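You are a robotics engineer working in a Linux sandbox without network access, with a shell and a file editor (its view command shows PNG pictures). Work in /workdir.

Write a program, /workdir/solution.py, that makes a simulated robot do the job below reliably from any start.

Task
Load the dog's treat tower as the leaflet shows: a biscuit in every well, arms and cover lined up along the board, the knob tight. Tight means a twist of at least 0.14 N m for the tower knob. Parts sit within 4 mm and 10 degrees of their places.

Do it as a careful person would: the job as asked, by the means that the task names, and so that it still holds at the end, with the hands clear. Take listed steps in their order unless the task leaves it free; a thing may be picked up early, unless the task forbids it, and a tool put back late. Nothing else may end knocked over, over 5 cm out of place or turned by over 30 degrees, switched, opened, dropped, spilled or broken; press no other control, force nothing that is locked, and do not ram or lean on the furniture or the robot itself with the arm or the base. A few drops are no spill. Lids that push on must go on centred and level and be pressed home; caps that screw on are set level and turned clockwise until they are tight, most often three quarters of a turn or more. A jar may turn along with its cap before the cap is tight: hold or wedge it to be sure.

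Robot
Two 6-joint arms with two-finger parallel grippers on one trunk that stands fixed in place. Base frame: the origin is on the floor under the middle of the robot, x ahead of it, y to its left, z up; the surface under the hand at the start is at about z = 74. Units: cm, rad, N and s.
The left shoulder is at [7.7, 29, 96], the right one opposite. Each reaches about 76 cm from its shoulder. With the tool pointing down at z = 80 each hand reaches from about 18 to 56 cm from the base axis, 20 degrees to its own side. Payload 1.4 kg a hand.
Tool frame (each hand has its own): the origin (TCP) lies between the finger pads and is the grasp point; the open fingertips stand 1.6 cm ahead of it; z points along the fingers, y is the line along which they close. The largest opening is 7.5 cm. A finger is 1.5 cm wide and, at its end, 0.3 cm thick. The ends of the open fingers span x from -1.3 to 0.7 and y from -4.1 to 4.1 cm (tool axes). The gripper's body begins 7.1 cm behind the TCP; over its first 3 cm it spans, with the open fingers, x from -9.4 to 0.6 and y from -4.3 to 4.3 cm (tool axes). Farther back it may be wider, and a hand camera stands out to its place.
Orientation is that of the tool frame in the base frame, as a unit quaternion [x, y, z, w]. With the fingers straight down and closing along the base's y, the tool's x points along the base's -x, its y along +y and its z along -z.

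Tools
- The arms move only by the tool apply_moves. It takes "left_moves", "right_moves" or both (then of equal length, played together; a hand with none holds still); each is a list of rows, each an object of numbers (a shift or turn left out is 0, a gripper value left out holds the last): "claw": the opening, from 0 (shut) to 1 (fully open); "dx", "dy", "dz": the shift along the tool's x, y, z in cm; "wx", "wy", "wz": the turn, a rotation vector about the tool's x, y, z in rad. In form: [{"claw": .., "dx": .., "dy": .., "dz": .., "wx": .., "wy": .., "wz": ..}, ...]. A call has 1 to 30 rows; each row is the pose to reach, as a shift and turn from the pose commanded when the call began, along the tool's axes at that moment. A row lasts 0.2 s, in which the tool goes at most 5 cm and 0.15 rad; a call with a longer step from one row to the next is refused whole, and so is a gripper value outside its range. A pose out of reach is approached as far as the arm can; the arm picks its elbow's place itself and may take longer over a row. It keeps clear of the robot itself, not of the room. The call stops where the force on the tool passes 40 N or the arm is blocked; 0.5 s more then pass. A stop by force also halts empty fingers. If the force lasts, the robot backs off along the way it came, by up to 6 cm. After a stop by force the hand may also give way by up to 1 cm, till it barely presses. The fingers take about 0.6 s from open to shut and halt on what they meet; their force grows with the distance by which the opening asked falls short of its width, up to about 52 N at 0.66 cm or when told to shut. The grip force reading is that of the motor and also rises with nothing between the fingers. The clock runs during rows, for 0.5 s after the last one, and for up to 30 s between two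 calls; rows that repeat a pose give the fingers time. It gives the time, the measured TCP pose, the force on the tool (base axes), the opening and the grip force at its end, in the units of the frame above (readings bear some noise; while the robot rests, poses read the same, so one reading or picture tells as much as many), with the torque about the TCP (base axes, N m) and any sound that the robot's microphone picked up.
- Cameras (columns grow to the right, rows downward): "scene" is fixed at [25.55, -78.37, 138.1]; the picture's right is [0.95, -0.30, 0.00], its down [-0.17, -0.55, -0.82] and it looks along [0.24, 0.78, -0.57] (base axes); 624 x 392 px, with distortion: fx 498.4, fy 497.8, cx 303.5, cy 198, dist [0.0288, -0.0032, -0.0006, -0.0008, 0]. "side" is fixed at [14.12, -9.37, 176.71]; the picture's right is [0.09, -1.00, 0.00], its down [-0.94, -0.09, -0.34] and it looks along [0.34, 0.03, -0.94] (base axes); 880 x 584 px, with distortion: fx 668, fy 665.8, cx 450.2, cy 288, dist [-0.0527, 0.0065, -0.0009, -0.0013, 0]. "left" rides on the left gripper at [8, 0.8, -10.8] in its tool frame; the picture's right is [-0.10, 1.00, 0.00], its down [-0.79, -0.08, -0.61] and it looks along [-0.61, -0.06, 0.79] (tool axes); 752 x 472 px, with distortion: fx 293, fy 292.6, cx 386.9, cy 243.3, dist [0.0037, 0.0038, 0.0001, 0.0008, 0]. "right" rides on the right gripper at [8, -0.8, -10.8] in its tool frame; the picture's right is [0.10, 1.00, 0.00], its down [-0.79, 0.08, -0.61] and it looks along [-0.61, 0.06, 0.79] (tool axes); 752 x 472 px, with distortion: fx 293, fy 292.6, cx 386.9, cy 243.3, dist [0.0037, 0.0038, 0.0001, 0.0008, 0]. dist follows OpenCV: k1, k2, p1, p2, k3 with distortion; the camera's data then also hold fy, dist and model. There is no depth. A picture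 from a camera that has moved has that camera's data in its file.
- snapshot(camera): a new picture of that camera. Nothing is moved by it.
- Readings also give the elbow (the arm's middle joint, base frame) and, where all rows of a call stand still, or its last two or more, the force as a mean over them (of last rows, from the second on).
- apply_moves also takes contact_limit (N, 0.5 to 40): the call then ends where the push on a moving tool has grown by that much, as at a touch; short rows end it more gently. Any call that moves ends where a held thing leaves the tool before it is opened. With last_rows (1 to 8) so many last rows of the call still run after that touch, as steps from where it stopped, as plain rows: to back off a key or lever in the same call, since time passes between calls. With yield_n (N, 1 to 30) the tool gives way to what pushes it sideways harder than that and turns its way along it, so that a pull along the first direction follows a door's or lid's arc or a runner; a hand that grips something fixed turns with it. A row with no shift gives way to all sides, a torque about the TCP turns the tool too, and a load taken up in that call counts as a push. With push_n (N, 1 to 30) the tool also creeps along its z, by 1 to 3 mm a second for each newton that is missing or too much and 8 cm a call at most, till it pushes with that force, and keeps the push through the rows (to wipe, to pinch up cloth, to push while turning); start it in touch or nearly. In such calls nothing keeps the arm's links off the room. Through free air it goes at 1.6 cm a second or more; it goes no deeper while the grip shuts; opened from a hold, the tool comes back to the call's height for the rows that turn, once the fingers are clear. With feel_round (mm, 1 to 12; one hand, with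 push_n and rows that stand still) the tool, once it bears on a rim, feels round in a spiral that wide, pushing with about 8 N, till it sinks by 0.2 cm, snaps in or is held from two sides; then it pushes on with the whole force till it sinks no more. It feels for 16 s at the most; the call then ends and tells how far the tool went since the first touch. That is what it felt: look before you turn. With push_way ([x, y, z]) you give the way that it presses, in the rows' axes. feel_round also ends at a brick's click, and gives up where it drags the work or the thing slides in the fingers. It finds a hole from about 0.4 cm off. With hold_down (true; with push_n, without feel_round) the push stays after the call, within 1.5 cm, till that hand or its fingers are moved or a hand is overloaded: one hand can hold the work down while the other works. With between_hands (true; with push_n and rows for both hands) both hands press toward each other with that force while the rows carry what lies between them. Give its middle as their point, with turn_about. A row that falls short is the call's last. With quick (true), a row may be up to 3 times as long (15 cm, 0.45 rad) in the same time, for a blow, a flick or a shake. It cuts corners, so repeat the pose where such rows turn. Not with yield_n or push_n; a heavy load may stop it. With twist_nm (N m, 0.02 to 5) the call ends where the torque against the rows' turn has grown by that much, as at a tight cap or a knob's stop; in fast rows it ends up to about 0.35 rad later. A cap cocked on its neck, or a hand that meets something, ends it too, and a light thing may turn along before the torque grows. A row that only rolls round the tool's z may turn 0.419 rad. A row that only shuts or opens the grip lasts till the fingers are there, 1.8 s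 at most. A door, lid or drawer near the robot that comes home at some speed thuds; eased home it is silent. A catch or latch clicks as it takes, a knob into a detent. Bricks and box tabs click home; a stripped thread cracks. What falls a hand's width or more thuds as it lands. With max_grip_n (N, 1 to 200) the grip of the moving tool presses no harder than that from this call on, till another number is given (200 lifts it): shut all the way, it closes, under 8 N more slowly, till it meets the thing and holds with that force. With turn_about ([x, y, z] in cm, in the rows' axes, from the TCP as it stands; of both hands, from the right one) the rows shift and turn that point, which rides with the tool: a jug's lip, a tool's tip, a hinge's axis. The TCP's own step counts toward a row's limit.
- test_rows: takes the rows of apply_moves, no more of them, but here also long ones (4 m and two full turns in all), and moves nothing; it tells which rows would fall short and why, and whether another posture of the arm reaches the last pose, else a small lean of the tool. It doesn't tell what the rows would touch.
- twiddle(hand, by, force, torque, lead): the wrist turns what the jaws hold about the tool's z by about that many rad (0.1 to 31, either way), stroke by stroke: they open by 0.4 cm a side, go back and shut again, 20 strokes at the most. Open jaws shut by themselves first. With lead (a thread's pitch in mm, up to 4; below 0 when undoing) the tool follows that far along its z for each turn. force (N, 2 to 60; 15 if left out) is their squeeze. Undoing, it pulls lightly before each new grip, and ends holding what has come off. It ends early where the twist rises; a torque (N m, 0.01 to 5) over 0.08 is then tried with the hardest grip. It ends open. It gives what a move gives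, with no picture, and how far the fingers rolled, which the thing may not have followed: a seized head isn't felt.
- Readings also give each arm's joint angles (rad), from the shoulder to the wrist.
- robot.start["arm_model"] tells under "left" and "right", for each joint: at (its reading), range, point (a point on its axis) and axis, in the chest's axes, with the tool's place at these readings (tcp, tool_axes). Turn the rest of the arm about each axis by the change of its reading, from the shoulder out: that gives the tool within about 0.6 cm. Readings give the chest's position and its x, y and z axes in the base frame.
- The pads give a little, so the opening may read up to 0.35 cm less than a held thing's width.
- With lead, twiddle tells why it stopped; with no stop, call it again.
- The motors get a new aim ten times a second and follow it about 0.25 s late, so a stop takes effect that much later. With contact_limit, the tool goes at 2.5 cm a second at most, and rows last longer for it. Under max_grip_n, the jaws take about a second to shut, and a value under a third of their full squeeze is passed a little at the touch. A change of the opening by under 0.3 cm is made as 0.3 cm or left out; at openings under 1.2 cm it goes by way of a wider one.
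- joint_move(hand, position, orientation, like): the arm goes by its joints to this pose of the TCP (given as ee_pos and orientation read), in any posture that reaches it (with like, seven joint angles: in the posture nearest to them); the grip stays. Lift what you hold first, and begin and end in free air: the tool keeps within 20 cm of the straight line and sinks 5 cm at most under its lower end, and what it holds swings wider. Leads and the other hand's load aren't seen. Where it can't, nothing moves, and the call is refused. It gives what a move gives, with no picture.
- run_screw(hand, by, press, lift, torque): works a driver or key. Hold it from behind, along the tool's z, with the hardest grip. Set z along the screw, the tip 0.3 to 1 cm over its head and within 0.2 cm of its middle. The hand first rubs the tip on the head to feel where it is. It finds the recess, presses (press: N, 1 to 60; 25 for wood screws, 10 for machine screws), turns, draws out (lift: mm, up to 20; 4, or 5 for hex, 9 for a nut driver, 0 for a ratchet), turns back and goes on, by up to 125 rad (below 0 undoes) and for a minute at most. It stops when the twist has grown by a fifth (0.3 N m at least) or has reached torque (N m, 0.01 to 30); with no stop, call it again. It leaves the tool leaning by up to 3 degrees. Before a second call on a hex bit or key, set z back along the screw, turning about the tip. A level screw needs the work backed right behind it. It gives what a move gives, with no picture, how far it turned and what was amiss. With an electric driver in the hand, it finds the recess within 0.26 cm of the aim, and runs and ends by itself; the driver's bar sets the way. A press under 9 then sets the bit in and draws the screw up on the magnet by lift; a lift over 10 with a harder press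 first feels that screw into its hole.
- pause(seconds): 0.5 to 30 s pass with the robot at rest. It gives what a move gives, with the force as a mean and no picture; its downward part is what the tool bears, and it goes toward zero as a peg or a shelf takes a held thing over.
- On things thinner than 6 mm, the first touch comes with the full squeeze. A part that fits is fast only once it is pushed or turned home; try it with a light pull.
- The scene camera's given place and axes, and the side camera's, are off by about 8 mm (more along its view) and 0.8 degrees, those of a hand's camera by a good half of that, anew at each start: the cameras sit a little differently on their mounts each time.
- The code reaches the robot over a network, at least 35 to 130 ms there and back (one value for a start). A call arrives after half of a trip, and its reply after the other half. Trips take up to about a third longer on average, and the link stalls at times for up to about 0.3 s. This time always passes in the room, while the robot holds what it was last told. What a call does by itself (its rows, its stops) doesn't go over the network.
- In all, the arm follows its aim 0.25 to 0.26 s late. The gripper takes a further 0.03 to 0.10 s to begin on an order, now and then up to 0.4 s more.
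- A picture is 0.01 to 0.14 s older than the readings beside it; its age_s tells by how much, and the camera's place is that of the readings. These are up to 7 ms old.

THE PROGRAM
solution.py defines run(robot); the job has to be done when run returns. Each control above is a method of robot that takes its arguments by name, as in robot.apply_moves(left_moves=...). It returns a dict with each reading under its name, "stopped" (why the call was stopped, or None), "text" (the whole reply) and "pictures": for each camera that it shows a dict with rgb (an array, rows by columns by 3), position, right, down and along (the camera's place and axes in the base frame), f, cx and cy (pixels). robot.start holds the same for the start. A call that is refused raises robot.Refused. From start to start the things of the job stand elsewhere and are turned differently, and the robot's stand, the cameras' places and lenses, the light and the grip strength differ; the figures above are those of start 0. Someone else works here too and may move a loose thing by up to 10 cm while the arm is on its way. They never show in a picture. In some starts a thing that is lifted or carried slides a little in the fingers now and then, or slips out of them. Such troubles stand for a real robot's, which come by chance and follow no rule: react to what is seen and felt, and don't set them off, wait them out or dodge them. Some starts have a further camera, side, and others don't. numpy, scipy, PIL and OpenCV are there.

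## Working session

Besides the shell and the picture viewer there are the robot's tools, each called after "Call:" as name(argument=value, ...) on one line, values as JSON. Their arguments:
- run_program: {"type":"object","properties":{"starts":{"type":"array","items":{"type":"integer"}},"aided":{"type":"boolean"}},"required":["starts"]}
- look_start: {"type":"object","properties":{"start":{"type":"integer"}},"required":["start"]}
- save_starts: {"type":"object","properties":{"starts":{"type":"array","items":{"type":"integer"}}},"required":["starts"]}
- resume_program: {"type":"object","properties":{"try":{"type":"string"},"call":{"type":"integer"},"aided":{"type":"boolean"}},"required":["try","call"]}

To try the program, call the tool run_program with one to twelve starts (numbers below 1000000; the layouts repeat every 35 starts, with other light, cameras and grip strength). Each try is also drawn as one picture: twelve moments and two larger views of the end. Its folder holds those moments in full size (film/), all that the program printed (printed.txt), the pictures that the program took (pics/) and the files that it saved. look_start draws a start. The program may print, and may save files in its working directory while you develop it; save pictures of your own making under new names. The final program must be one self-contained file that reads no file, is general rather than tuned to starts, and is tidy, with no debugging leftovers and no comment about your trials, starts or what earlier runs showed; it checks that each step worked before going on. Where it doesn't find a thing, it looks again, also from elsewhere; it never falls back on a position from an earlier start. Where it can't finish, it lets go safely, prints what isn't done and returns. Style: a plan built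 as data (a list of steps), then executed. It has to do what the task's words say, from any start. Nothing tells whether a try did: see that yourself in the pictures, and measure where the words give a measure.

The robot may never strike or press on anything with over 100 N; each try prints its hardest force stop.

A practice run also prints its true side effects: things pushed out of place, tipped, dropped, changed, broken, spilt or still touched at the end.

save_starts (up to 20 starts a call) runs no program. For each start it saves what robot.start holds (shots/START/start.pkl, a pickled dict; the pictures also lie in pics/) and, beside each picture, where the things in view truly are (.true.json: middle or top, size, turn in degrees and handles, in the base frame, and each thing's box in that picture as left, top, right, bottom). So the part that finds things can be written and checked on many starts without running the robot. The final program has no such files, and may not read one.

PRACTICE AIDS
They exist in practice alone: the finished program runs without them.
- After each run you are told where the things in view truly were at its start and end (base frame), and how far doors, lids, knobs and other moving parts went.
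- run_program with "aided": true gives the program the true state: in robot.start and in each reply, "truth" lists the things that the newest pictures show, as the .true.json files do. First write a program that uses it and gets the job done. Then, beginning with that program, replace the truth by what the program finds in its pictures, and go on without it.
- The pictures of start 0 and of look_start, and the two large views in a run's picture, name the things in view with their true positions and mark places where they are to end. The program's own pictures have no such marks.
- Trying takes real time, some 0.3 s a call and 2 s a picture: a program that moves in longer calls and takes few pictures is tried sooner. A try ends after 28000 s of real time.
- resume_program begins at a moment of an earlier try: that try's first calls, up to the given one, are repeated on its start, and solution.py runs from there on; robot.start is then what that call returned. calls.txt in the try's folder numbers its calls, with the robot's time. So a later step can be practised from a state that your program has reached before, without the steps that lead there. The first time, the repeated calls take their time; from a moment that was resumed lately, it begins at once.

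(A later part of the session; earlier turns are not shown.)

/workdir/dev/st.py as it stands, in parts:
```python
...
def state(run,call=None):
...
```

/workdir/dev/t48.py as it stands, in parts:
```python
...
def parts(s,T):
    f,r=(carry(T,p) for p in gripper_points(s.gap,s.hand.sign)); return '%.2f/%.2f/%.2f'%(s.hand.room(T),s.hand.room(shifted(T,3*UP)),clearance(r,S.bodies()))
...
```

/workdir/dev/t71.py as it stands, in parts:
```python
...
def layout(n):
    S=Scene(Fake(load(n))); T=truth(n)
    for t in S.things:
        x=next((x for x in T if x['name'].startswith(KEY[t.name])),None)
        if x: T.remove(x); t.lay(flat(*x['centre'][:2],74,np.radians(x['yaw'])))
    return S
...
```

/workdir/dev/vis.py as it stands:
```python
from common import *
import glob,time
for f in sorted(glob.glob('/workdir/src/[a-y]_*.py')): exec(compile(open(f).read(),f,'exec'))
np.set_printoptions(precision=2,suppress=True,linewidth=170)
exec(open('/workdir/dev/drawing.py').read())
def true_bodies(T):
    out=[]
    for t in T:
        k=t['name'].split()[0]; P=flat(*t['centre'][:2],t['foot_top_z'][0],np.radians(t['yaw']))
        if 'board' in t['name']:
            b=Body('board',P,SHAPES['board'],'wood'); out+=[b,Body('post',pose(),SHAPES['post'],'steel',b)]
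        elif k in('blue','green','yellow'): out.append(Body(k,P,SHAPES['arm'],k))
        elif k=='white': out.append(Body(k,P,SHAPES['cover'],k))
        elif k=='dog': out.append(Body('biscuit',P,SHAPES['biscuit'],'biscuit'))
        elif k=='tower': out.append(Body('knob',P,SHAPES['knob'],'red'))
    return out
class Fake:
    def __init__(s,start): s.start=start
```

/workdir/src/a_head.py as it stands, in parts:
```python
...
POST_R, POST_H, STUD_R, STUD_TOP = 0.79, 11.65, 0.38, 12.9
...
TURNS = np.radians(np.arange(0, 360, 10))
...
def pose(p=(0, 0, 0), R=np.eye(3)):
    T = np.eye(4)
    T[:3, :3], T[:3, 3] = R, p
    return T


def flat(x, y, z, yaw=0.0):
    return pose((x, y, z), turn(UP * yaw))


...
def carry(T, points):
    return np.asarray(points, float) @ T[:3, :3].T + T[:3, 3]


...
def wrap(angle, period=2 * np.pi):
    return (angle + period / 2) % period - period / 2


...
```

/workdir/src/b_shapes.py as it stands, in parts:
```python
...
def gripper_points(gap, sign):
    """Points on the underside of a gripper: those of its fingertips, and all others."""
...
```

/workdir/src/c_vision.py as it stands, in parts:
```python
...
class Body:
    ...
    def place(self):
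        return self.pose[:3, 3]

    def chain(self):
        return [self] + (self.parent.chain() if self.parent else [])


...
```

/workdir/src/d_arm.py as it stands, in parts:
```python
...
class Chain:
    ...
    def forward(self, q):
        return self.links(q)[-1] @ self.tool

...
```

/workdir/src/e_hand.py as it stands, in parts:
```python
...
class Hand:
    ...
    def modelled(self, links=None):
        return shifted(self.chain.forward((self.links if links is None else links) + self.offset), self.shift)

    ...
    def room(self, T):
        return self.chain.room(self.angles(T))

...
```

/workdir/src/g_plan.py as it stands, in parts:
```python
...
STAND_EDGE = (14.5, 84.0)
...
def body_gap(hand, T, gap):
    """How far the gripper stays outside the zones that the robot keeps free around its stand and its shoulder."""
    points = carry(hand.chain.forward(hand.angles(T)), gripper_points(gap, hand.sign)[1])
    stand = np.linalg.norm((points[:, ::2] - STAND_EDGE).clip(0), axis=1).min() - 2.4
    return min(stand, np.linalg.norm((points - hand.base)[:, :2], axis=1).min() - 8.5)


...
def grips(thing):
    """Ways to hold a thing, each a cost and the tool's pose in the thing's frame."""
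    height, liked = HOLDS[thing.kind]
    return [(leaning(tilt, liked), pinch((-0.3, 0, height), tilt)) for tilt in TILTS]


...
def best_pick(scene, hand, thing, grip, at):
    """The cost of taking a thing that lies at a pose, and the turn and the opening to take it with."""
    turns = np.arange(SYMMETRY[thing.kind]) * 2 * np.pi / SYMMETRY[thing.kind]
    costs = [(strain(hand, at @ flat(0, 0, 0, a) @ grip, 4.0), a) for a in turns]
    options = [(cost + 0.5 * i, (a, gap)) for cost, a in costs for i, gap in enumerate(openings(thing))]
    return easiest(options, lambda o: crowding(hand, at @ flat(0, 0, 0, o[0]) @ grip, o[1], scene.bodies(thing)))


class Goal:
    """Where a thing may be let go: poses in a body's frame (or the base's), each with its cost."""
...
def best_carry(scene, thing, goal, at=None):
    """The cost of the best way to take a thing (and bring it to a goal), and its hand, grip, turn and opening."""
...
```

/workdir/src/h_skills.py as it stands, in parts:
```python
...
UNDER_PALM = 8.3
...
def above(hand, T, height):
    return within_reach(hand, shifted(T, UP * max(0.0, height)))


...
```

```bash
cd /workdir && cat dev/t84.py; cd dev; python3 t84.py 066; python3 t84.py 067; grep -n -A60 "STEP set_knob" ../runs/067_start51/log.txt | cut -c1-220
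```

```text
# knob seating verdicts against the truth
import glob,sys,re,numpy as np
for d in sum([sorted(glob.glob('/workdir/runs/%s*'%r)) for r in sys.argv[1:]],[]):
    L=open(d+'/log.txt').read().split('\n'); out=[]
    for a,b in zip(L,L[1:]):
        if 'SITS' in b and 'knob' in b:
            m=re.search(r'knob ([\d.]+)/(\d+) est\[(.*?)\] true\[(.*?)\].*tilt (\S+)',a); t=np.array(m.group(4).split(),float); e=np.array(m.group(3).split(),float)
            ok=t[2]<13.85 and np.hypot(*t[:2])<0.15
            print(d[-8:],'T' if ok else '-','no ' if 'NOT' in b else 'yes',m.group(1),m.group(2),e,t,m.group(5),'   <<<' if ok==('NOT' in b) else '')
_start10 - no  0.92 30 [-1.000e-02 -2.000e-02  1.405e+01] [-0.  -0.1 13.9] 2.9/4 
_start10 T yes 0.88 31 [ 0.12  0.07 13.99] [ 0.   0.  13.8] 1.2/0 
_start10 - yes 0.80 43 [ 0.15  0.08 14.01] [ 0.   0.  13.9] 1.4/0    <<<
_start19 - no  0.83 30 [-0.1  -0.44 13.99] [ 0.1  -0.43 14.1 ] 1.4/4 
_start19 T yes 0.84 30 [-0.11 -0.06 13.82] [ 0.   0.  13.8] 1.0/0 
_start19 T no  0.78 39 [-0.24 -0.05 13.73] [ 0.   0.  13.8] 2.4/0    <<<
_start19 - no  0.87 30 [ 0.51 -0.27 14.05] [ 0.66 -0.25 14.1 ] 1.7/1 
_start19 - yes 0.87 30 [-0.12 -0.04 13.83] [ 0.   0.  13.9] 0.9/0    <<<
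_start19 - yes 0.82 38 [-0.15 -0.06 13.8 ] [ 0.   0.  13.9] 1.4/0    <<<
_start23 T yes 0.91 30 [ 0.03  0.15 14.  ] [ 0.   0.  13.8] 1.5/0 
_start23 - yes 0.81 41 [ 0.    0.19 14.02] [ 0.   0.  13.9] 2.0/0    <<<
_start24 T yes 0.93 32 [ 1.000e-02 -3.000e-02  1.393e+01] [ 0.1 -0.  13.8] 0.2/0 
_start24 T yes 0.89 40 [ 2.000e-02 -1.000e-02  1.394e+01] [ 0.  -0.  13.8] 0.2/0 
_start25 T yes 0.89 30 [ 0.03  0.06 13.96] [ 0.   0.  13.8] 1.1/0 
_start25 T yes 0.83 39 [ 0.02  0.06 13.96] [ 0.   0.  13.8] 1.1/0 
_start27 - yes 0.94 30 [-0.04  0.05 13.91] [ 0.  -0.  13.9] 0.2/0    <<<
_start27 T yes 0.87 39 [-0.05  0.03 13.9 ] [ 0.  -0.  13.8] 0.6/0 
6_start3 T yes 0.85 38 [ 0.08  0.13 14.03] [ 0.   0.  13.8] 1.2/0 
6_start3 T yes 0.74 45 [ 0.07  0.09 14.01] [ 0.   0.  13.8] 0.9/0 
_start31 - no  0.91 32 [-0.37  0.05 14.29] [-0.6  -0.12 14.1 ] 1.6/1 
_start31 - no  0.90 32 [-0.47 -0.05 14.28] [-0.69 -0.16 14.1 ] 0.2/3 
_start31 T no  0.90 32 [ 0.27  0.19 14.09] [ 0.   0.  13.8] 2.4/0    <<<
_start31 T yes 0.61 30 [-0.07 -0.16 13.82] [ 0.  -0.  13.8] 0.1/0 
_start31 T yes 0.66 38 [-0.04 -0.1  13.86] [ 0.  -0.  13.8] 0.7/0 
_start33 T yes 0.91 30 [ 0.04  0.03 13.89] [ 0.   0.  13.8] 0.2/0 
_start33 - yes 0.87 41 [-0.    0.03 13.9 ] [ 0.   0.  13.9] 0.9/0    <<<
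_start34 T yes 0.86 30 [1.200e-01 1.000e-02 1.395e+01] [ 0.   0.  13.8] 1.8/0 
_start34 T no  0.79 41 [ 0.16  0.02 13.98] [ 0.   0.  13.8] 2.3/0    <<<
_start34 - no  0.85 22 [-0.24  0.1  14.23] [-0.4   0.06 14.1 ] 1.2/2 
_start34 T yes 0.95 18 [ 1.200e-01 -1.000e-02  1.398e+01] [ 0.   0.  13.8] 2.2/0 
_start34 T no  0.84 30 [ 1.600e-01 -1.000e-02  1.402e+01] [ 0.   0.  13.8] 3.5/0    <<<
_start34 T yes 0.61 28 [-0.18 -0.07 13.7 ] [ 0.   0.  13.8] 0.7/0 
_start34 T yes 0.65 42 [-0.03 -0.04 13.78] [ 0.   0.  13.8] 1.3/0 
6_start6 - no  0.85 32 [ 0.   -0.07 14.02] [-0.  -0.1 13.9] 2.4/3 
6_start6 T yes 0.89 32 [ 1.000e-01 -1.000e-02  1.396e+01] [ 0.   0.  13.8] 1.2/0 
6_start6 T yes 0.80 43 [1.000e-01 1.000e-02 1.398e+01] [ 0.   0.  13.8] 1.8/0 
6_start8 T yes 0.91 29 [ 1.000e-02 -6.000e-02  1.386e+01] [ 0.   0.  13.8] 1.0/0 
6_start8 T yes 0.74 38 [-0.07  0.05 13.92] [ 0.   0.  13.8] 0.7/0 
_start36 T yes 0.88 31 [2.000e-02 1.000e-02 1.389e+01] [-0.   0.  13.8] 0.4/0 
_start36 T yes 0.87 41 [-9.000e-02  1.000e-02  1.384e+01] [-0.   0.  13.8] 1.1/0 
_start37 T yes 0.94 31 [ 0.08  0.07 14.  ] [ 0.   0.  13.8] 1.7/0 
_start37 T yes 0.85 41 [ 0.07  0.07 14.  ] [ 0.   0.  13.8] 1.7/0 
_start39 T yes 0.88 29 [ 0.14  0.04 13.98] [ 0.  -0.  13.8] 1.6/0 
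_start39 T yes 0.83 39 [ 0.18  0.06 14.  ] [ 0.  -0.  13.8] 2.0/0 
_start40 T yes 0.81 32 [ 0.   -0.04 13.86] [ 0.   0.  13.8] 0.9/0 
_start40 T yes 0.72 42 [-0.04 -0.04 13.84] [ 0.   0.  13.8] 1.0/0 
_start46 - yes 0.85 34 [-0.13 -0.18 13.87] [ 0.09  0.11 13.9 ] 1.2/5    <<<
_start46 T yes 0.77 42 [-0.04 -0.08 13.9 ] [ 0.   0.  13.8] 1.1/0 
_start47 T yes 0.94 33 [ 0.02 -0.03 13.92] [ 0.   0.  13.8] 0.1/0 
_start47 - yes 0.88 42 [-1.000e-02  0.000e+00  1.393e+01] [ 0.   0.  13.9] 0.4/0    <<<
_start50 T yes 0.91 32 [ 0.03 -0.07 13.86] [ 0.   0.  13.8] 1.1/0 
_start50 T yes 0.86 41 [-1.000e-02 -1.000e-02  1.388e+01] [ 0.   0.  13.8] 1.0/0 
_start51 T no  0.80 33 [ 0.03 -0.   13.96] [ 0.   0.  13.8] 3.7/0    <<<
_start51 T no  0.76 34 [ 0.07 -0.05 13.89] [ 0.   0.  13.8] 2.5/0    <<<
_start51 - no  0.75 34 [ 0.11  0.33 14.2 ] [ 0.11  0.3  14.1 ] 3.6/1 
_start51 T yes 0.76 34 [-0.03  0.04 13.93] [ 0.   0.  13.8] 0.4/0 
_start51 - yes 0.77 43 [-0.02  0.02 13.92] [ 0.   0.  13.9] 0.5/0    <<<
_start52 T yes 0.94 30 [-0.07  0.08 13.97] [ 0.   0.  13.8] 0.9/0 
_start52 T yes 0.83 41 [-0.08  0.08 13.98] [ 0.   0.  13.8] 1.1/0 
_start53 T yes 0.94 35 [ 0.06 -0.04 13.88] [ 0.  -0.  13.8] 0.8/0 
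_start53 T yes 0.89 43 [-0.03  0.03 13.94] [ 0.  -0.  13.8] 0.7/0 
_start55 T yes 0.88 32 [ 0.05  0.11 14.01] [ 0.   0.  13.8] 1.0/0 
_start55 T yes 0.86 40 [ 0.03  0.   13.94] [ 0.   0.  13.8] 0.3/0 
_start56 T yes 0.84 31 [ 0.03  0.12 13.97] [ 0.   0.  13.8] 0.8/0 
_start56 T yes 0.88 40 [ 0.04  0.09 13.95] [ 0.   0.  13.8] 0.8/0 
168: 429   739 STEP set_knob
169- 429   739  take knob right tilt 45 [28.87 -7.51 74.  ]
170- 432   748  look 105 r d[ 0.2 -0.2  0.  -0.   0.  -0. ] knob 0.90/45 0.1s
171- 434   750  look 106 r d[-0.   0.  -0.1  0.   0.  -0. ] knob 0.78/42 0.1s
172- 438   755   gap 3.91 52.0
173- 440   762  look 107 r d[-0.1 -0.1 -0.1 -0.3  0.4  0. ] board 0.87/28 knob 0.89/32 est[-0.38  0.29 16.82] true[-0.39  0.31 16.8 ] yaw -40.3/66 tilt 1.0/0 0.1s
174- 442   764  look 108 r d[ 0.1 -0.1 -0.   0.1  0.2 -0. ] board 0.82/31 knob 0.87/32 est[-0.13 -0.01 15.13] true[-0.1  0.1 15.1] yaw -40.3/66 tilt 0.8/0 0.1s
175- 450   774  look 109 r d[ 0.   0.  -0.  -0.   0.1  0. ] board 0.86/32 knob 0.82/31 est[ 0.12 -0.07 14.17] true[ 0.1  0.1 14.1] yaw -40.0/65 tilt 2.5/2 0.1s
176- 457   782  look 110 r d[ 0.  -0.   0.   0.2  0.1  0. ] board 0.84/33 knob 0.83/32 est[-0.01 -0.08 14.1 ] true[ 0.  0. 14.] yaw -40.1/65 tilt 2.2/2 0.1s
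177- 460   785  look 111 r d[ 0.   0.  -0.  -0.1  0.   0. ] board 0.85/33 knob 0.81/32 est[ 0.05 -0.04 14.34] true[ 0.   0.1 14.3] yaw -41.1/64 tilt 4.2/2 0.1s
178- 467   793  look 112 r d[ 0.  -0.1 -0.  -0.1 -0.1 -0. ] board 0.88/33 knob 0.79/32 est[-0.07  0.03 14.45] true[-0.09  0.2  14.4 ] yaw -41.1/64 tilt 3.0/1 0.1s
179- 474   802  look 113 r d[-0.   0.   0.   0.1  0.   0. ] board 0.87/33 knob 0.81/31 est[ 0.03  0.1  14.41] true[ 0.01  0.2  14.3 ] yaw -41.3/63 tilt 2.9/1 0.1s
180- 476   808  look 114 r d[ 0.  -0.1  0.1  0.4 -0.6 -0. ] board 0.86/34 knob 0.80/33 est[ 0.03 -0.   13.96] true[ 0.   0.  13.8] yaw -41.1/63 tilt 3.7/0 0.1s
181- 476   808   SITS NOT knob 0.0 [ 0.1   0.   -0.11] [-0.3, -2.0, 4.7]
182- 484   819  look 115 r d[-0.1  0.1 -0.1 -0.3  0.1 -0. ] board 0.85/35 knob 0.82/33 est[ 0.16  0.01 14.32] true[ 0.1 -0.  14.3] yaw -40.9/64 tilt 3.0/2 0.1s
183- 491   827  look 116 r d[-0.   0.1 -0.   0.1  0.   0. ] board 0.86/34 knob 0.81/33 est[ 0.24  0.02 14.35] true[ 0.2  -0.01 14.3 ] yaw -40.9/63 tilt 3.1/1 0.1s
184- 498   836  look 117 r d[ 0.1 -0.1  0.  -0.1 -0.1 -0. ] board 0.86/35 knob 0.82/33 est[-0.   -0.06 14.35] true[-0.  -0.1 14.2] yaw -41.8/63 tilt 3.4/2 0.1s
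185- 505   844  look 118 r d[-0.   0.  -0.  -0.   0.1  0. ] board 0.86/34 knob 0.81/33 est[ 0.16 -0.06 14.4 ] true[ 0.2  -0.11 14.3 ] yaw -42.1/62 tilt 3.3/1 0.1s
186- 512   852  look 119 r d[-0.  -0.  -0.1  0.   0.1 -0. ] board 0.85/34 knob 0.80/33 est[ 0.09 -0.16 14.28] true[ 0.09 -0.2  14.2 ] yaw -41.9/63 tilt 1.9/2 0.1s
187- 514   859  look 120 r d[ 0.1 -0.   0.1 -0.   0.1 -0. ] board 0.88/34 knob 0.76/34 est[ 0.07 -0.05 13.89] true[ 0.   0.  13.8] yaw -42.1/62 tilt 2.5/0 0.1s
188- 514   859   SITS NOT knob 0.0 [ 0.14 -0.01 -0.18] [-5.9, -2.5, 2.0]
189- 522   869  look 121 r d[-0.   0.1 -0.  -0.1 -0.1  0. ] board 0.88/34 knob 0.75/34 est[ 0.07  0.07 14.36] true[ 0.   0.1 14.3] yaw -40.7/64 tilt 3.1/1 0.1s
190- 529   878  look 122 r d[-0.   0.1  0.   0.1  0.1  0. ] board 0.90/34 knob 0.76/33 est[-0.08  0.21 14.73] true[-0.09  0.2  14.6 ] yaw -41.2/63 tilt 3.1/1 0.1s
191- 536   886  look 123 r d[-0.   0.  -0.   0.1  0.   0. ] board 0.91/34 knob 0.73/34 est[-0.12  0.29 14.59] true[-0.09  0.3  14.5 ] yaw -40.4/64 tilt 3.5/1 0.1s
192- 543   894  look 124 r d[ 0.  -0.1  0.  -0.   0.  -0. ] board 0.89/34 knob 0.75/34 est[-0.2   0.15 14.63] true[-0.2   0.11 14.5 ] yaw -42.2/62 tilt 3.3/1 0.2s
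193- 550   903  look 125 r d[ 0.   0.   0.  -0.   0.1 -0. ] board 0.91/35 knob 0.75/34 est[-0.11  0.2  14.58] true[-0.09  0.2  14.5 ] yaw -40.8/63 tilt 3.9/2 0.1s
194- 552   910  look 126 r d[ 0.1 -0.   0.1  0.2 -0.1 -0. ] board 0.91/36 knob 0.75/34 est[ 0.11  0.33 14.2 ] true[ 0.11  0.3  14.1 ] yaw -40.4/64 tilt 3.6/1 0.1s
195- 552   910   SITS NOT knob 0.0 [-0.06  0.29  0.12] [-3.7, -1.2, 2.6]
196- 553   912 TROUBLE the right hand doesn't reach that far
197- 555   917  look 127 r d[ 0.1  0.1 -0.5 -0.5  0.2  0.1] board 0.72/285 knob 0.76/35 est[-0.02  0.17 16.33] true[ 0.   0.1 16.3] yaw -78.8/24 tilt 4.4/4 0.2s
198- 560   923  look 128 r d[-0.1 -0.1  0.3  0.1 -0.2  0. ] board 0.76/24 knob 0.76/34 est[-0.14  0.19 15.19] true[-0.1  0.1 15.1] yaw -79.8/23 tilt 1.3/0 0.1s
199- 562   924  look 129 r d[-0.  -0.   0.   0.1 -0.1  0. ] board 0.74/23 knob 0.76/34 est[ 0.03 -0.07 14.71] true[ 0.1 -0.1 14.7] yaw -79.8/23 tilt 0.2/1 0.1s
200- 564   931  look 130 r d[ 0.1 -0.1  0.1 -0.1 -0.2 -0. ] board 0.74/297 knob 0.76/34 est[-0.03  0.04 13.93] true[ 0.   0.  13.8] yaw -79.7/23 tilt 0.4/0 0.1s
201- 564   931   SITS knob 0.0 [-0.04 -0.03 -0.14] [-3.6, -1.3, 3.7]
202- 566   932  look 131 r d[ 0. -0. -0.  0.  0. -0.] board 0.73/306 knob 0.77/43 est[-0.02  0.02 13.92] true[ 0.   0.  13.9] yaw -79.8/23 tilt 0.5/0 0.1s
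203- 566   932   SITS knob 0.0 [-0.01 -0.03 -0.15] [-1.7, -0.6, -0.1]
204- 568   935 STEP tighten
205- 570   940  look 132 r d[-0.1  0.  -0.3  0.2  0.3 -0.1] board 0.90/24 knob 0.76/35 est[-0.    0.   13.87] true[ 0.   0.  13.9] yaw -78.7/23 tilt 0.0/0 0.1s
206- 572   942  look 133 r d[ 0.   0.   0.2 -0.1  0.2 -0. ] board 0.91/32 knob 0.84/41 est[-0.   0.  13.9] true[ 0.   0.  13.9] yaw -76.8/23 tilt 0.0/0 0.1s
207- 581   956  stroke r [50. 90.] left 0.87 M 0.02 0.06 0.1
208- 583   962  look 134 r d[ 0.  -0.1 -0.   0.  -0.  -0. ] board 0.91/31 knob 0.83/41 est[-0.    0.   13.86] true[ 0.   0.  13.8] yaw -76.6/-67 tilt 0.0/0 0.1s
209- 593   978  stroke r [50. 90.] left 0.83 M -0.01 0.03 0.1
210- 595   984  look 135 r d[-0.   0.   0.   0.1  0.1  0. ] board 0.92/31 knob 0.81/41 est[-0.    0.   13.83] true[ 0.   0.  13.8] yaw -76.1/25 tilt 0.0/0 0.1s
211- 604   998  stroke r [50. 90.] left 0.81 M 0.01 0.03 0.04
212- 606  1004  look 136 r d[ 0. -0. -0. -0.  0. -0.] board 0.91/32 knob 0.80/41 est[-0.    0.   13.81] true[ 0.   0.  13.8] yaw -75.5/-64 tilt 0.0/0 0.1s
213- 616  1020  stroke r [50. 90.] left 0.78 M 0.01 0.03 0.06
214- 618  1026  look 137 r d[-0.  -0.  -0.1 -0.1  0.1 -0. ] board 0.92/32 knob 0.82/41 est[-0.    0.   13.77] true[ 0.   0.  13.7] yaw -73.5/27 tilt 0.0/0 0.1s
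215- 627  1040  stroke r [50. 90.] left 0.75 M 0.03 0.04 0.06
216- 629  1046  look 138 r d[-0.   0.1  0.1  0.1  0.1  0. ] board 0.93/32 knob 0.79/40 est[-0.    0.   13.75] true[ 0.   0.  13.7] yaw -72.2/-62 tilt 0.0/0 0.1s
217- 638  1061  stroke r [50. 90.] left 0.72 M -0.02 0.02 0.08
218- 640  1067  look 139 r d[ 0.1 -0.1  0.  -0.1 -0.1 -0. ] board 0.93/32 knob 0.83/40 est[-0.    0.   13.72] true[ 0.   0.  13.7] yaw -71.1/30 tilt 0.0/0 0.1s
219- 650  1083  stroke r [50. 90.] left 0.69 M 0.00 0.01 0.06
220- 652  1088  look 140 r d[-0.  0. -0.  0. -0.  0.] board 0.92/33 knob 0.80/40 est[-0.    0.   13.69] true[ 0.   0.  13.6] yaw -72.9/-59 tilt 0.0/0 0.2s
221- 662  1104  stroke r [50. 90.] left 0.67 M 0.00 0.03 0.05
222- 664  1110  look 141 r d[-0.   0.   0.   0.1  0.   0. ] board 0.93/33 knob 0.76/40 est[-0.    0.   13.67] true[ 0.   0.  13.6] yaw -73.6/32 tilt 0.0/0 0.1s
223- 674  1126  stroke r [50. 90.] left 0.64 M 0.00 0.05 0.09
224- 676  1132  look 142 r d[-0.  0.  0.  0. -0.  0.] board 0.92/33 knob 0.79/41 est[-0.    0.   13.62] true[ 0.   0.  13.6] yaw -73.6/-59 tilt 0.0/0 0.2s
225- 686  1148  stroke r [50. 90.] left 0.60 M 0.01 0.04 0.1
226- 688  1154  look 143 r d[ 0. -0. -0. -0. -0. -0.] board 0.93/33 knob 0.81/40 est[-0.    0.   13.58] true[ 0.   0.  13.5] yaw -74.2/31 tilt 0.0/0 0.2s
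227- 697  1169  stroke r [50. 90.] left 0.56 M -0.04 0.04 0.12
228- 699  1175  look 144 r d[-0.  -0.   0.  -0.   0.1 -0. ] board 0.93/33 knob 0.78/40 est[-0.    0.   13.57] true[ 0.   0.  13.5] yaw -74.8/-58 tilt 0.0/0 0.2s
```

```bash
cd /workdir && grep -n -A22 "STEP thread yellow" runs/067_start40/log.txt | cut -c1-520; sed -n 108,125p runs/067_start40/calls.txt | cut -c1-400
```

```text
41: 111   206 STEP thread yellow arm
42- 111   206  take yellow arm left tilt 40 [32.23 23.94 74.  ]
43- 113   215 SHORT apply_moves 19  2.1] left_wrist_torque: [0.01, 0.05, -0.07] left_finger_gap: 6.04 left_grip_force: 0.1 left_joint angles: [0.168, -0.286, 0.0, 2.815, -0.079, 1.454, -0.14] left_elbow: [0.58, 30.91, 121.3] left hand out of reach, approached as far as the arm can: row 16 (row 16: the arm would meet the robot's body; short by 0.5 cm and 0.0 rad) right_ee_pos: [32.01, -36.07, 100.1] right_orientation: [0.0, 0.996, 0
44- 113   215 TROUBLE the left hand fell short
45- 113   215   gap 6.04 0.1
46- 113   215  take yellow arm left tilt 40 [32.23 23.94 74.  ]
47- 117   221  look 25 l d[-0.1  0.1 -0.1 -0.2 -0.2  0. ] yello 0.68/124 0.1s
48- 118   222 SHORT apply_moves 9  16.8] left_wrist_torque: [0.81, 2.43, 0.0] left_finger_gap: 6.04 left_grip_force: 0.1 left_joint angles: [0.15, -0.258, 0.0, 2.834, -0.096, 1.443, -0.155] left_elbow: [1.29, 30.71, 121.51] left hand out of reach, approached as far as the arm can: row 1 (row 1: the arm would meet the robot's body; short by 2.0 cm and 0.07 rad) right_ee_pos: [32.01, -36.07, 100.1] right_orientation: [0.0, 0.996, 0.
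49- 118   222 TROUBLE the left hand fell short
50- 118   222   gap 6.04 0.1
51- 118   222  take yellow arm left tilt 15 [32.04 23.98 74.  ]
52- 122   235  look 26 l d[ 0.1  0.1 -0.  -0.2 -0.2  0.2] yello 0.71/130 0.1s
53- 124   237  look 27 l d[ 0.   0.   0.2  0.2 -0.3  0.1] yello 0.64/129 0.1s
54- 129   244   gap 3.96 48.5
55- 129   244  set_down
56- 132   258  look 28 l d[ 0.   0.5 -0.   0.6  0.  -0. ] 0.1s
57- 135   263  take yellow arm right tilt 35 [34.97 -0.06 74.  ]
58- 141   280  look 29 r d[-0.3 -0.4 -0.1 -0.6 -0.7 -0.3] yello 0.77/121 0.1s
59- 143   283  look 30 r d[-0.  -0.1  0.1  0.   0.1 -0.2] yello 0.73/123 0.1s
60- 148   289   gap 3.96 51.6
61- 150   293  look 31 r d[ 0.2 -0.3 -0.2  0.   0.5 -0. ] board 0.85/24 yello 0.66/107 est[ 2.65  8.45 17.04] true[ 2.67  8.7  17.2 ] yaw -19.5/-21 tilt 0.8/1 SLID [ 0.03 -0.01 -0.47] 0.9 0.1s
62- 152   296  look 32 r d[-0.2 -0.   0.  -0.1 -0.1 -0. ] board 0.78/22 yello 0.67/107 est[-0.03  0.27 17.02] true[ 0.03  0.3  17.1 ] yaw -20.3/-21 tilt 0.3/1 0.1s
63- 155   300  look 33 r d[-0.   0.1  0.   0.  -0.  -0. ] board 0.83/27 yello 0.64/107 est[ 0.09  0.01 14.97] true[ 0.1  -0.01 15.1 ] yaw -20.1/-20 tilt 0.2/0 0.1s
108 202.8 s snapshot
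109 203.9 s apply_moves
110 205.7 s apply_moves
111 205.8 s snapshot
112 211.0 s apply_moves
113 214.8 s apply_moves
114 217.1 s apply_moves
115 217.8 s joint_move
116 220.9 s apply_moves
117 220.9 s snapshot
118 221.9 s apply_moves
119 229.4 s apply_moves
120 230.2 s joint_move
121 234.6 s apply_moves
122 234.7 s snapshot
123 237.2 s apply_moves
124 237.3 s snapshot
125 238.8 s apply_moves
```

```bash
cd /workdir && cat dev/st.py; cat dev/t71.py; cat src/b_shapes.py | sed -n 95,160p; grep -h "robot's body" runs/0[3-6]*/log.txt | cut -c1-420 | head -30
```

```text
from replay import *
import glob
def state(run,call=None):
    d='/workdir/runs/'+run; f=sorted(glob.glob(d+'/state_*.pkl'))[-1] if call is None else d+'/state_%04d.pkl'%call
    st=pickle.load(open(f,'rb'))[0]; S=Scene(Fake(pickle.load(open(d+'/start.pkl','rb'))))
    for h,dd in zip(S.hands,st['hands']):
        for k,v in dd.items(): setattr(h,k,v)
        h.camera.local=dd['mount']; h.forget()
    for t,(known,local,parent) in zip(S.things,st['things']):
        t.known,t.local=known,local
        t.parent=None if parent is None else S.things[parent] if parent>=0 else S.hands[parent+2].tool
        if parent is not None and parent<0: S.hands[parent+2].held=t
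    return S
# which things of the 35 layouts can't be taken as they lie, at several wrist errors
from st import *
KEY={'board': 'treat tower b', 'blue arm': 'blue', 'yellow arm': 'yellow', 'green arm': 'green', 'cover': 'white', 'knob': 'tower', 'biscuit': 'dog'}
def layout(n):
    S=Scene(Fake(load(n))); T=truth(n)
    for t in S.things:
        x=next((x for x in T if x['name'].startswith(KEY[t.name])),None)
        if x: T.remove(x); t.lay(flat(*x['centre'][:2],74,np.radians(x['yaw'])))
    return S
if __name__=='__main__':
  for n in map(int,sys.argv[1:]):
    S=layout(n); out=[]
    for t in S.things[1:]:
        if not t.known: continue
        r=[]
        for pitch in (-6,0,6):
            for h in S.hands: h.adjust(np.radians([0,0,0,pitch,0,0,0,0,0]))
            r.append(best_carry(S,t,None)[0])
        if max(r)>7: out.append('%s (%.0f %.0f) %.0f %s'%(t.name,*t.place[:2],np.degrees(wrap(yaw_of(t.pose),np.pi)),np.round(r,0)))
    c=S.parts['cover']; print(n,'cover %.0f %.0f %.0f'%(*c.place[:2],np.degrees(wrap(yaw_of(c.pose),np.pi))),'|',*out,flush=True)


HOLE_BEVEL = 0.07
ARM_BEVEL, BOARD_BEVEL = 0.08, 0.35


def swivel_shape(height, wells, weight):
    def waist(inset):
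        return np.array([(x, y * (WAIST / 2 - inset)) for x in (-WELL_AT, WELL_AT) for y in (-1, 1)])

    ends = [prism(lambda inset, x=x: circle(END_R - inset, x=x), 0, height, ARM_BEVEL) for x in (-WELL_AT, WELL_AT)]
    holes = [(0, HOLE_R)] + [(x, WELL_R) for x in (-WELL_AT, WELL_AT) if wells]
    return Shape(ends + [prism(waist, 0, height, ARM_BEVEL)], height, holes, weight)


def make_shapes():
    return {
        "arm": swivel_shape(ARM_H, True, 0.8),
        "cover": swivel_shape(COVER_H, False, 0.6),
        "biscuit": Shape([prism(lambda i: circle(BISCUIT_R - i, 24), 0, BISCUIT_H, 0.1)], BISCUIT_H),
        "knob": Shape([prism(lambda i: circle(KNOB_R - i, 24), 0, KNOB_H, 0.04)], KNOB_H, gloss=0.33),
        "board": Shape([prism(lambda i: rounded_rectangle(BOARD_L / 2 - i, BOARD_W / 2 - i, BOARD_CORNER - i),
                              0, BOARD_H, BOARD_BEVEL)], BOARD_H),
        "post": Shape([prism(lambda i: circle(POST_R - i, 24), BOARD_H - 0.3, POST_H, 0.25),
                       prism(lambda i: circle(STUD_R - i, 16), POST_H - 0.2, STUD_TOP, 0.08)], STUD_TOP),
    }


SHAPES = make_shapes()

# A finger's sections: z, far x, near x, and its inner and outer face from the pad's plane.
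FINGER = [(1.6, -0.45, 0.7, 0.0, 0.2), (0.6, -1.45, 0.7, 0.0, 0.32), (-1.25, -3.0, 0.7, 0.06, 0.66),
          (-4.85, -6.0, 0.7, 0.15, 2.12), (-5.7, -7.0, 0.7, 0.24, 2.35)]


def finger_shape(side):
    def section(z, far, near, inner, outer):
        return [(x, side * y, z) for x in (far, near) for y in (inner, outer)]

    return Shape([Solid(section(*a) + section(*b), 0.25) for a, b in zip(FINGER, FINGER[1:])], 0.0)


FINGERS = {side: finger_shape(side) for side in (-1, 1)}
PALM = Shape([box((-9.4, 0.7), (-6.2, 6.2), (-7.1, -5.7)), box((-9.4, 0.7), (-4.6, 4.6), (-20.0, -7.1))], 0.0)


@lru_cache
def gripper_points(gap, sign):
    """Points on the underside of a gripper: those of its fingertips, and all others."""
    edges = np.vstack([solid.points[::2] for solid in FINGERS[1].solids]) + (0, gap / 2, 0)
    fingers = np.vstack([edges, edges * (1, -1, 1)])
    palm = [(x, y, -5.7) for x in np.linspace(-9.4, 0.7, 11) for y in np.linspace(-6, 6, 13)]
    flank = [(0.7, y, z) for y in np.linspace(-4.3, 4.3, 9) for z in np.linspace(-10, -6, 5)]
    wrist = [(x, y, z) for x, y in circle(3.2, 12, -4.4) for z in np.linspace(-20, -11, 7)]
    stalk = [(x, 0.7 * sign, -11.6) for x in np.linspace(-1, 7, 9)]
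    cube = np.array([(x, y, z) for x in (-1, 0, 1) for y in (-1, 0, 1) for z in (-1, 0, 1)]) * 1.15
    camera = cube @ turn([0, 0.658, 0]) + (8.67, 0.7 * sign, -11.67)
    return fingers, np.vstack([palm, flank, wrist, stalk, camera])


 113   215 SHORT apply_moves 19  2.1] left_wrist_torque: [0.01, 0.05, -0.07] left_finger_gap: 6.04 left_grip_force: 0.1 left_joint angles: [0.168, -0.286, 0.0, 2.815, -0.079, 1.454, -0.14] left_elbow: [0.58, 30.91, 121.3] left hand out of reach, approached as far as the arm can: row 16 (row 16: the arm would meet the robot's body; short by 0.5 cm and 0.0 rad) right_ee_pos: [32.01, -36.07, 100.1] right_orientation: [0
 118   222 SHORT apply_moves 9  16.8] left_wrist_torque: [0.81, 2.43, 0.0] left_finger_gap: 6.04 left_grip_force: 0.1 left_joint angles: [0.15, -0.258, 0.0, 2.834, -0.096, 1.443, -0.155] left_elbow: [1.29, 30.71, 121.51] left hand out of reach, approached as far as the arm can: row 1 (row 1: the arm would meet the robot's body; short by 2.0 cm and 0.07 rad) right_ee_pos: [32.01, -36.07, 100.1] right_orientation: [0.0
```

```bash
cd /workdir/dev && cat > t90.py <<'E'
from st import *
S=state('067_start40',111); h=S.hands[0]
print(h.chain.low,h.chain.high, np.degrees(h.offset), h.shift)
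for q in ([0.168, -0.286, 2.815, -0.079, 1.454, -0.14],[0.15, -0.258, 2.834, -0.096, 1.443, -0.155]):
    q=np.array(q); T=h.chain.forward(q)
    pts=carry(T,gripper_points(6.0,1)[1])
    st=np.linalg.norm((pts[:, ::2] - STAND_EDGE).clip(0), axis=1); sh=np.linalg.norm((pts - h.base)[:, :2], axis=1)
    print(T[:3,3],st.min()-2.4,pts[st.argmin()],sh.min()-8.5,pts[sh.argmin()])
    M=h.modelled(q); pts=carry(M,gripper_points(6.0,1)[1])
    st=np.linalg.norm((pts[:, ::2] - STAND_EDGE).clip(0), axis=1); sh=np.linalg.norm((pts - h.base)[:, :2], axis=1)
    print(' true',M[:3,3],st.min(),pts[st.argmin()],sh.min(),pts[sh.argmin()])
t=S.parts['yellow arm']
for c,g in grips(t):
    r=best_pick(S,h,t,g,t.pose)
    if r[1]:
        T=t.pose@flat(0,0,0,r[1][0])@g
        print(round(np.degrees(np.arccos(-g[2,2]))),round(c,1),round(r[0],1),[round(body_gap(h,above(h,T,z),6.0),1) for z in (0,2,4,6,10,16)],[round(h.room(above(h,T,z)),2) for z in (0,2,4,6,10,16)])
E
python3 t90.py; ls ../runs/067_start40/ ../runs/067_start40/film | head -60
```

```text
[-2.58 -1.54  0.03 -1.54  0.03 -2.06] [3.02 2.06 3.05 1.54 3.11 2.06] [-0.19 -0.03  0.1   2.76  1.14  1.3 ] [ 0.74 -0.73 -0.32]
[30.92 24.44 83.46] 0.15820892760385386 [16.19 29.34 85.92] 1.6986785230104502 [16.19 29.34 85.92]
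 true [30.63 24.21 82.53] 2.269229107235045 [15.89 28.58 85.79] 9.981728194983583 [15.89 28.58 85.79]
[30.27 24.89 82.45] -0.6502753529758498 [15.62 29.78 85.34] 1.1144174967020906 [15.62 29.78 85.34]
 true [29.96 24.63 81.55] 1.4915834696796066 [15.32 29.   85.25] 9.365735585524137 [15.32 29.   85.25]
15 0.3 0.0 [np.float64(3.0), np.float64(3.6), np.float64(4.7), np.float64(5.4), np.float64(5.4), np.float64(5.4)] [np.float64(0.58), np.float64(0.6), np.float64(0.63), np.float64(0.66), np.float64(0.75), np.float64(0.74)]
20 0.1 0.0 [np.float64(2.2), np.float64(2.4), np.float64(3.4), np.float64(4.6), np.float64(4.6), np.float64(4.6)] [np.float64(0.48), np.float64(0.5), np.float64(0.53), np.float64(0.57), np.float64(0.66), np.float64(0.82)]
25 0.0 0.0 [np.float64(1.5), np.float64(1.5), np.float64(2.2), np.float64(3.5), np.float64(3.9), np.float64(3.9)] [np.float64(0.39), np.float64(0.41), np.float64(0.44), np.float64(0.48), np.float64(0.57), np.float64(0.76)]
30 0.1 0.6 [np.float64(0.9), np.float64(0.9), np.float64(1.1), np.float64(2.2), np.float64(3.3), np.float64(3.3)] [np.float64(0.29), np.float64(0.32), np.float64(0.35), np.float64(0.39), np.float64(0.49), np.float64(0.67)]
35 0.2 2.3 [np.float64(0.4), np.float64(0.4), np.float64(0.4), np.float64(1.0), np.float64(2.8), np.float64(2.8)] [np.float64(0.2), np.float64(0.22), np.float64(0.26), np.float64(0.3), np.float64(0.4), np.float64(0.59)]
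40 0.6 4.8 [np.float64(0.0), np.float64(0.0), np.float64(0.0), np.float64(0.1), np.float64(2.4), np.float64(2.4)] [np.float64(0.12), np.float64(0.13), np.float64(0.16), np.float64(0.21), np.float64(0.31), np.float64(0.51)]
../runs/067_start40/:
calls.txt
film
film.png
log.txt
looks
pics
printed.txt
solution.py
start.pkl
state_0025.pkl
state_0052.pkl
state_0066.pkl
state_0089.pkl
state_0111.pkl
state_0166.pkl
state_0213.pkl
state_0240.pkl
state_0263.pkl
state_0329.pkl
state_0336.pkl
state_0369.pkl
state_0393.pkl
state_0457.pkl
state_0510.pkl
state_0536.pkl
state_0955.pkl
state_0956.pkl
survey_0025.pkl
tour_0025.pkl
tour_0288.pkl

../runs/067_start40/film:
00_0s.png
01_35s.png
02_110s.png
03_167s.png
04_270s.png
05_374s.png
06_582s.png
07_796s.png
08_983s.png
09_1153s.png
10_1422s.png
11_1640s.png
```

```bash
cd /workdir/dev && cat replay.py | head -30; cat > t91.py <<'E'
# effect of a wider body margin on which things can be carried directly
from t71 import *
import replay
G=best_carry.__globals__
bg=G['body_gap']
def goals(S):
    b=S.board
    out={}
    for name,seat in (('blue arm',3.25),('yellow arm',5.65),('green arm',8.05),('cover',10.45)):
        release=max(seat,STUD_TOP-UNDER_PALM)
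        out[name]=Goal(b,STUD_TOP+1-release,[(0.5*abs(wrap(y,np.pi)),flat(0,0,release,y)) for y in TURNS])
    out['knob']=Goal(b,0.5,[(0.0,flat(0,0,STUD_TOP,y)) for y in TURNS])
    return out
for n in map(int,sys.argv[1:]):
    S=layout(n); g=goals(S); out=[]
    for t in S.things[1:]:
        if not t.known or t.place[0]>40: continue
        r=[]
        for m in (0,0.8):
            G['body_gap']=lambda h,T,gap,m=m: bg(h,T,gap)-m
            if t.name in g: c=best_carry(S,t,g[t.name])[0]
            else: c=min(best_carry(S,t,Goal(S.board,1.5,[(0.0,flat(e*6.8,0,8.05,y)) for y in TURNS]))[0] for e in (1,-1))
            r+= [best_carry(S,t,None)[0],c]
        if (r[3]>50)!=(r[1]>50) or r[2]>3: out.append('%s (%.0f %.0f) %s'%(t.name,*t.place[:2],np.round(r,0)))
    print(n,*out,flush=True)
E
(python3 t91.py $(seq 0 17) > /tmp/a1.txt 2>&1 &  python3 t91.py $(seq 18 34) > /tmp/a2.txt 2>&1; wait); cat /tmp/a1.txt /tmp/a2.txt
```

```text
from vis import *
import sys,vis
def restore(run,n):
    d='/workdir/runs/'+run
    st,side,wanted,p,tr=pickle.load(open(f'{d}/looks/{n:03d}.pkl','rb'))
    if os.path.exists(d+'/start.pkl'): start=pickle.load(open(d+'/start.pkl','rb'))
    else: start=load(int(run.split('start')[1]))
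    S=Scene(Fake(start))
    for h,dd in zip(S.hands,st['hands']):
        for k,v in dd.items(): setattr(h,k,v)
        h.camera.local=dd['mount']; h.tool.local=twisted(h.modelled(),h.fix)
    for t,(known,local,parent) in zip(S.things,st['things']):
        t.known,t.local=known,local
        t.parent=None if parent is None else S.things[parent] if parent>=0 else S.hands[parent+2].tool
        if parent is not None and parent<0: S.hands[parent+2].held=t
    for t,l in zip(S.things,st.get('laid') or [t.local for t in S.things]): t.laid=l
    hand=S.hands[side=='right']; p=dict(p,rgb=cv2.imdecode(p['rgb'],1),cast=hand.cast); hand.picture=lambda:p
    return S,hand,[S.things[i] for i in wanted],tr
import os
_rf=Scene.refine
def _refine(S,*a,**k): S.edges=_rf(S,*a,**k); return S.edges
Scene.refine=_refine
def relook(run,n):
    S,hand,wanted,tr=restore(run,n)
    try: S.look(hand,*wanted)
    except Trouble as e: print(n,e)
    return S,hand,wanted,tr
if __name__=='__main__':
    ims=[]
    for a in sys.argv[2:]:
0
1
2
3
4
5
6
7
8
9
10
11
12
13
14
15
16
17
18
19
20
21
22
23
24
25
26
27
28
29
30
31
32
33
34
```

```bash
cd /workdir/dev && sed -i 's/if (r\[3\]>50)!=(r\[1\]>50) or r\[2\]>3:/if r[3]>r[1]+0.5 or r[2]>r[0]+0.5 or r[3]>50:/' t91.py && (python3 t91.py $(seq 0 17) > /tmp/a1.txt 2>&1 &  python3 t91.py $(seq 18 34) > /tmp/a2.txt 2>&1; wait); cat /tmp/a1.txt /tmp/a2.txt
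```

```text
0
1
2
3
4
5 yellow arm (32 24) [ 0. inf  0. inf]
6
7
8
9
10
11
12
13
14
15
16
17
18
19
20
21
22
23
24
25
26
27
28
29
30
31
32
33
34
```

```bash
cd /workdir && grep -h " take " runs/0[5-6]*/log.txt | sed 's/\[ */[/' | awk -F'[' '{split($2,a," "); if (a[1]<30) print $0}' | sort -t'[' -k2 -n | uniq -f2 | head -30; cd dev; cat > t92.py <<'E'
from t71 import *
G=best_carry.__globals__; bg=G['body_gap']; T0=G['TILTS']
S=layout(0)
for t in S.things: t.known=False
for name in ('biscuit','arm'):
  t=S.biscuits[0] if name=='biscuit' else S.parts['blue arm']
  for m,tl in ((0,T0),(0.6,T0),(0.6,np.r_[np.radians([5,10]),T0])):
    G['body_gap']=lambda h,T,gap,m=m: bg(h,T,gap)-m; G['TILTS']=tl
    print(name,m,len(tl))
    for x in range(32,19,-2):
        print(x,' '.join(''.join('#' if best_carry(S,t,None,flat(x,y,74,np.radians(a)))[0]>50 else '.' for a in ([0] if name=='biscuit' else (0,45,90,135))) for y in range(0,41,5)))
E
python3 t92.py
```

```text
 397   725 SHORT apply_moves 1  right_wrist_torque: [0.02, 0.01, 0.01] right_finger_gap: 5.12 right_grip_force: 0.1 right_joint angles: [0.407, 0.846, 0.0, 1.063, 0.744, 2.168, 0.878] right_elbow: [26.01, -21.4, 113.49] right hand out of reach, approached as far as the arm can: row 1 (row 1: the arm can't take that pose from this posture; short by 0.0 cm and 0.052 rad) right joints allow a turn about the tool's z of: [1.047, -2
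 430   752 SHORT apply_moves 1 0.92] left_wrist_torque: [0.02, 0.01, 0.03] left_finger_gap: 5.08 left_grip_force: 0.0 left_joint angles: [0.541, 0.794, 0.0, 1.178, 0.555, 0.939, -0.771] left_elbow: [23.89, 19.31, 114.48] left hand out of reach, approached as far as the arm can: row 1 (row 1: the arm can't take that pose from this posture; short by 0.0 cm and 0.052 rad) right_ee_pos: [32.1, -36.06, 99.82] right_orientation: [0.0
 476   815 SHORT apply_moves 1 , -0.3] left_wrist_torque: [0.02, 0.02, 0.01] left_finger_gap: 5.12 left_grip_force: 0.1 left_joint angles: [0.485, 0.929, 0.0, 0.944, 0.583, 1.25, -0.401] left_elbow: [26.48, 19.19, 111.8] left hand out of reach, approached as far as the arm can: row 1 (row 1: the arm can't take that pose from this posture; short by 0.0 cm and 0.052 rad) right_ee_pos: [31.71, -35.82, 100.13] right_orientation: [0
 486   855 SHORT apply_moves 1 right_wrist_torque: [0.02, -0.06, -0.02] right_finger_gap: 5.1 right_grip_force: 0.1 right_joint angles: [0.649, 0.843, 0.0, 1.087, 0.618, 2.143, 0.754] right_elbow: [23.31, -16.91, 113.6] right hand out of reach, approached as far as the arm can: row 1 (row 1: the arm can't take that pose from this posture; short by 0.0 cm and 0.052 rad) right joints allow a turn about the tool's z of: [1.222, -2
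 218   406  take biscuit right tilt 40 [23.54  9.15 74.  ]
 284   499  take biscuit left tilt 40 [24.13 -8.49 74.  ]
 311   542  take biscuit right tilt 40 [24.16 -8.57 74.  ]
 295   544  take biscuit left tilt 40 [24.85 16.47 74.  ]
 607  1037  take knob left tilt 45 [26.11 -12.05  74.  ]
 373   643  take knob left tilt 45 [26.21 -6.25 74.  ]
  66   131  take biscuit left tilt 40 [26.44 -18.41  74.  ]
  81   148  take biscuit left tilt 40 [26.45 -18.45  74.  ]
 393   697  take biscuit left tilt 40 [27.46 12.26 74.  ]
 213   376  take biscuit right tilt 40 [27.57 12.56 74.  ]
 237   420  take biscuit right tilt 40 [27.57 12.52 74.  ]
 261   464  take biscuit right tilt 40 [27.57 12.55 74.  ]
 189   332  take biscuit right tilt 40 [27.58 12.55 74.  ]
 165   289  take biscuit right tilt 40 [27.59 12.53 74.  ]
 138     0  take biscuit right tilt 40 [27.63 12.55 74.  ]
 337   663  take knob right tilt 45 [28.78 -7.58 74.  ]
 429   739  take knob right tilt 45 [28.87 -7.51 74.  ]
 240   435  take biscuit right tilt 40 [29.09  2.61 74.  ]
 124   224  take yellow arm left tilt 40 [29.19 17.41 74.  ]
 112   212  take yellow arm left tilt 40 [29.23 17.34 74.  ]
 196   370  take biscuit left tilt 40 [29.72 -2.2  74.  ]
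 248   447  take biscuit left tilt 40 [29.72 -11.9   74.  ]
  95   188  take biscuit right tilt 40 [29.75 12.84 74.  ]
 295   518  take biscuit right tilt 40 [29.75 -11.92  74.  ]
 187   325  take biscuit right tilt 40 [29.85 -12.38  74.  ]
biscuit 0 11
32 . . . . . . . . .
30 . . . . . . . . .
28 . . . . . . . . .
26 . . . . . . . . .
24 . . . . . . . . .
22 . . . . . . . # #
20 . . . . . . . # #
biscuit 0.6 11
32 . . . . . . . . .
30 . . . . . . . . .
28 . . . . . . . . .
26 . . . . . . . . .
24 . . . . . . . . .
22 . . . . . . . # #
20 . . . . . # # # #
biscuit 0.6 13
32 . . . . . . . . .
30 . . . . . . . . .
28 . . . . . . . . .
26 . . . . . . . . .
24 . . . . . . . . .
22 . . . . . . . # #
20 . . . . . # # # #
arm 0 11
32 .... .... .... .... .... .... .... .... ....
30 .... .... .... .... .... .... .... .... ....
28 #... #... #... .... #... #... #... #... #...
26 #... #... .... .... #... ##.. ##.# ##.# ##..
24 #... #... .... .... ##.. ##.. ##.# ##.# ##.#
22 #.#. #.#. #.#. #.#. ###. ###. #### #### ####
20 #.#. #.#. ###. ###. ###. ###. ###. #### ####
arm 0.6 11
32 .... .... .... .... .... .... .... .... ....
30 #... #... #... #... #... #... #... #... #...
28 #... #... #... .... #... #... #... #... #...
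26 #... #... .... .... ##.. ##.. ##.# ##.# ##.#
24 #... #... #... .... ##.. ##.. ##.# ##.# ##.#
22 #.#. #.#. #.#. ###. ###. ###. #### #### ####
20 #### #### #### #### #### #### #### #### ####
arm 0.6 13
32 .... .... .... .... .... .... .... .... ....
30 .... .... .... .... .... .... .... .... ....
28 .... .... .... .... .... .... .... .... ....
26 #... #... .... .... #... #... #... #... #...
24 #... #... #... .... ##.. ##.. ##.# ##.# ##.#
22 #.#. #.#. #.#. ###. ###. ###. #### #### ####
20 #### #### #### #### #### #### #### #### ####
```

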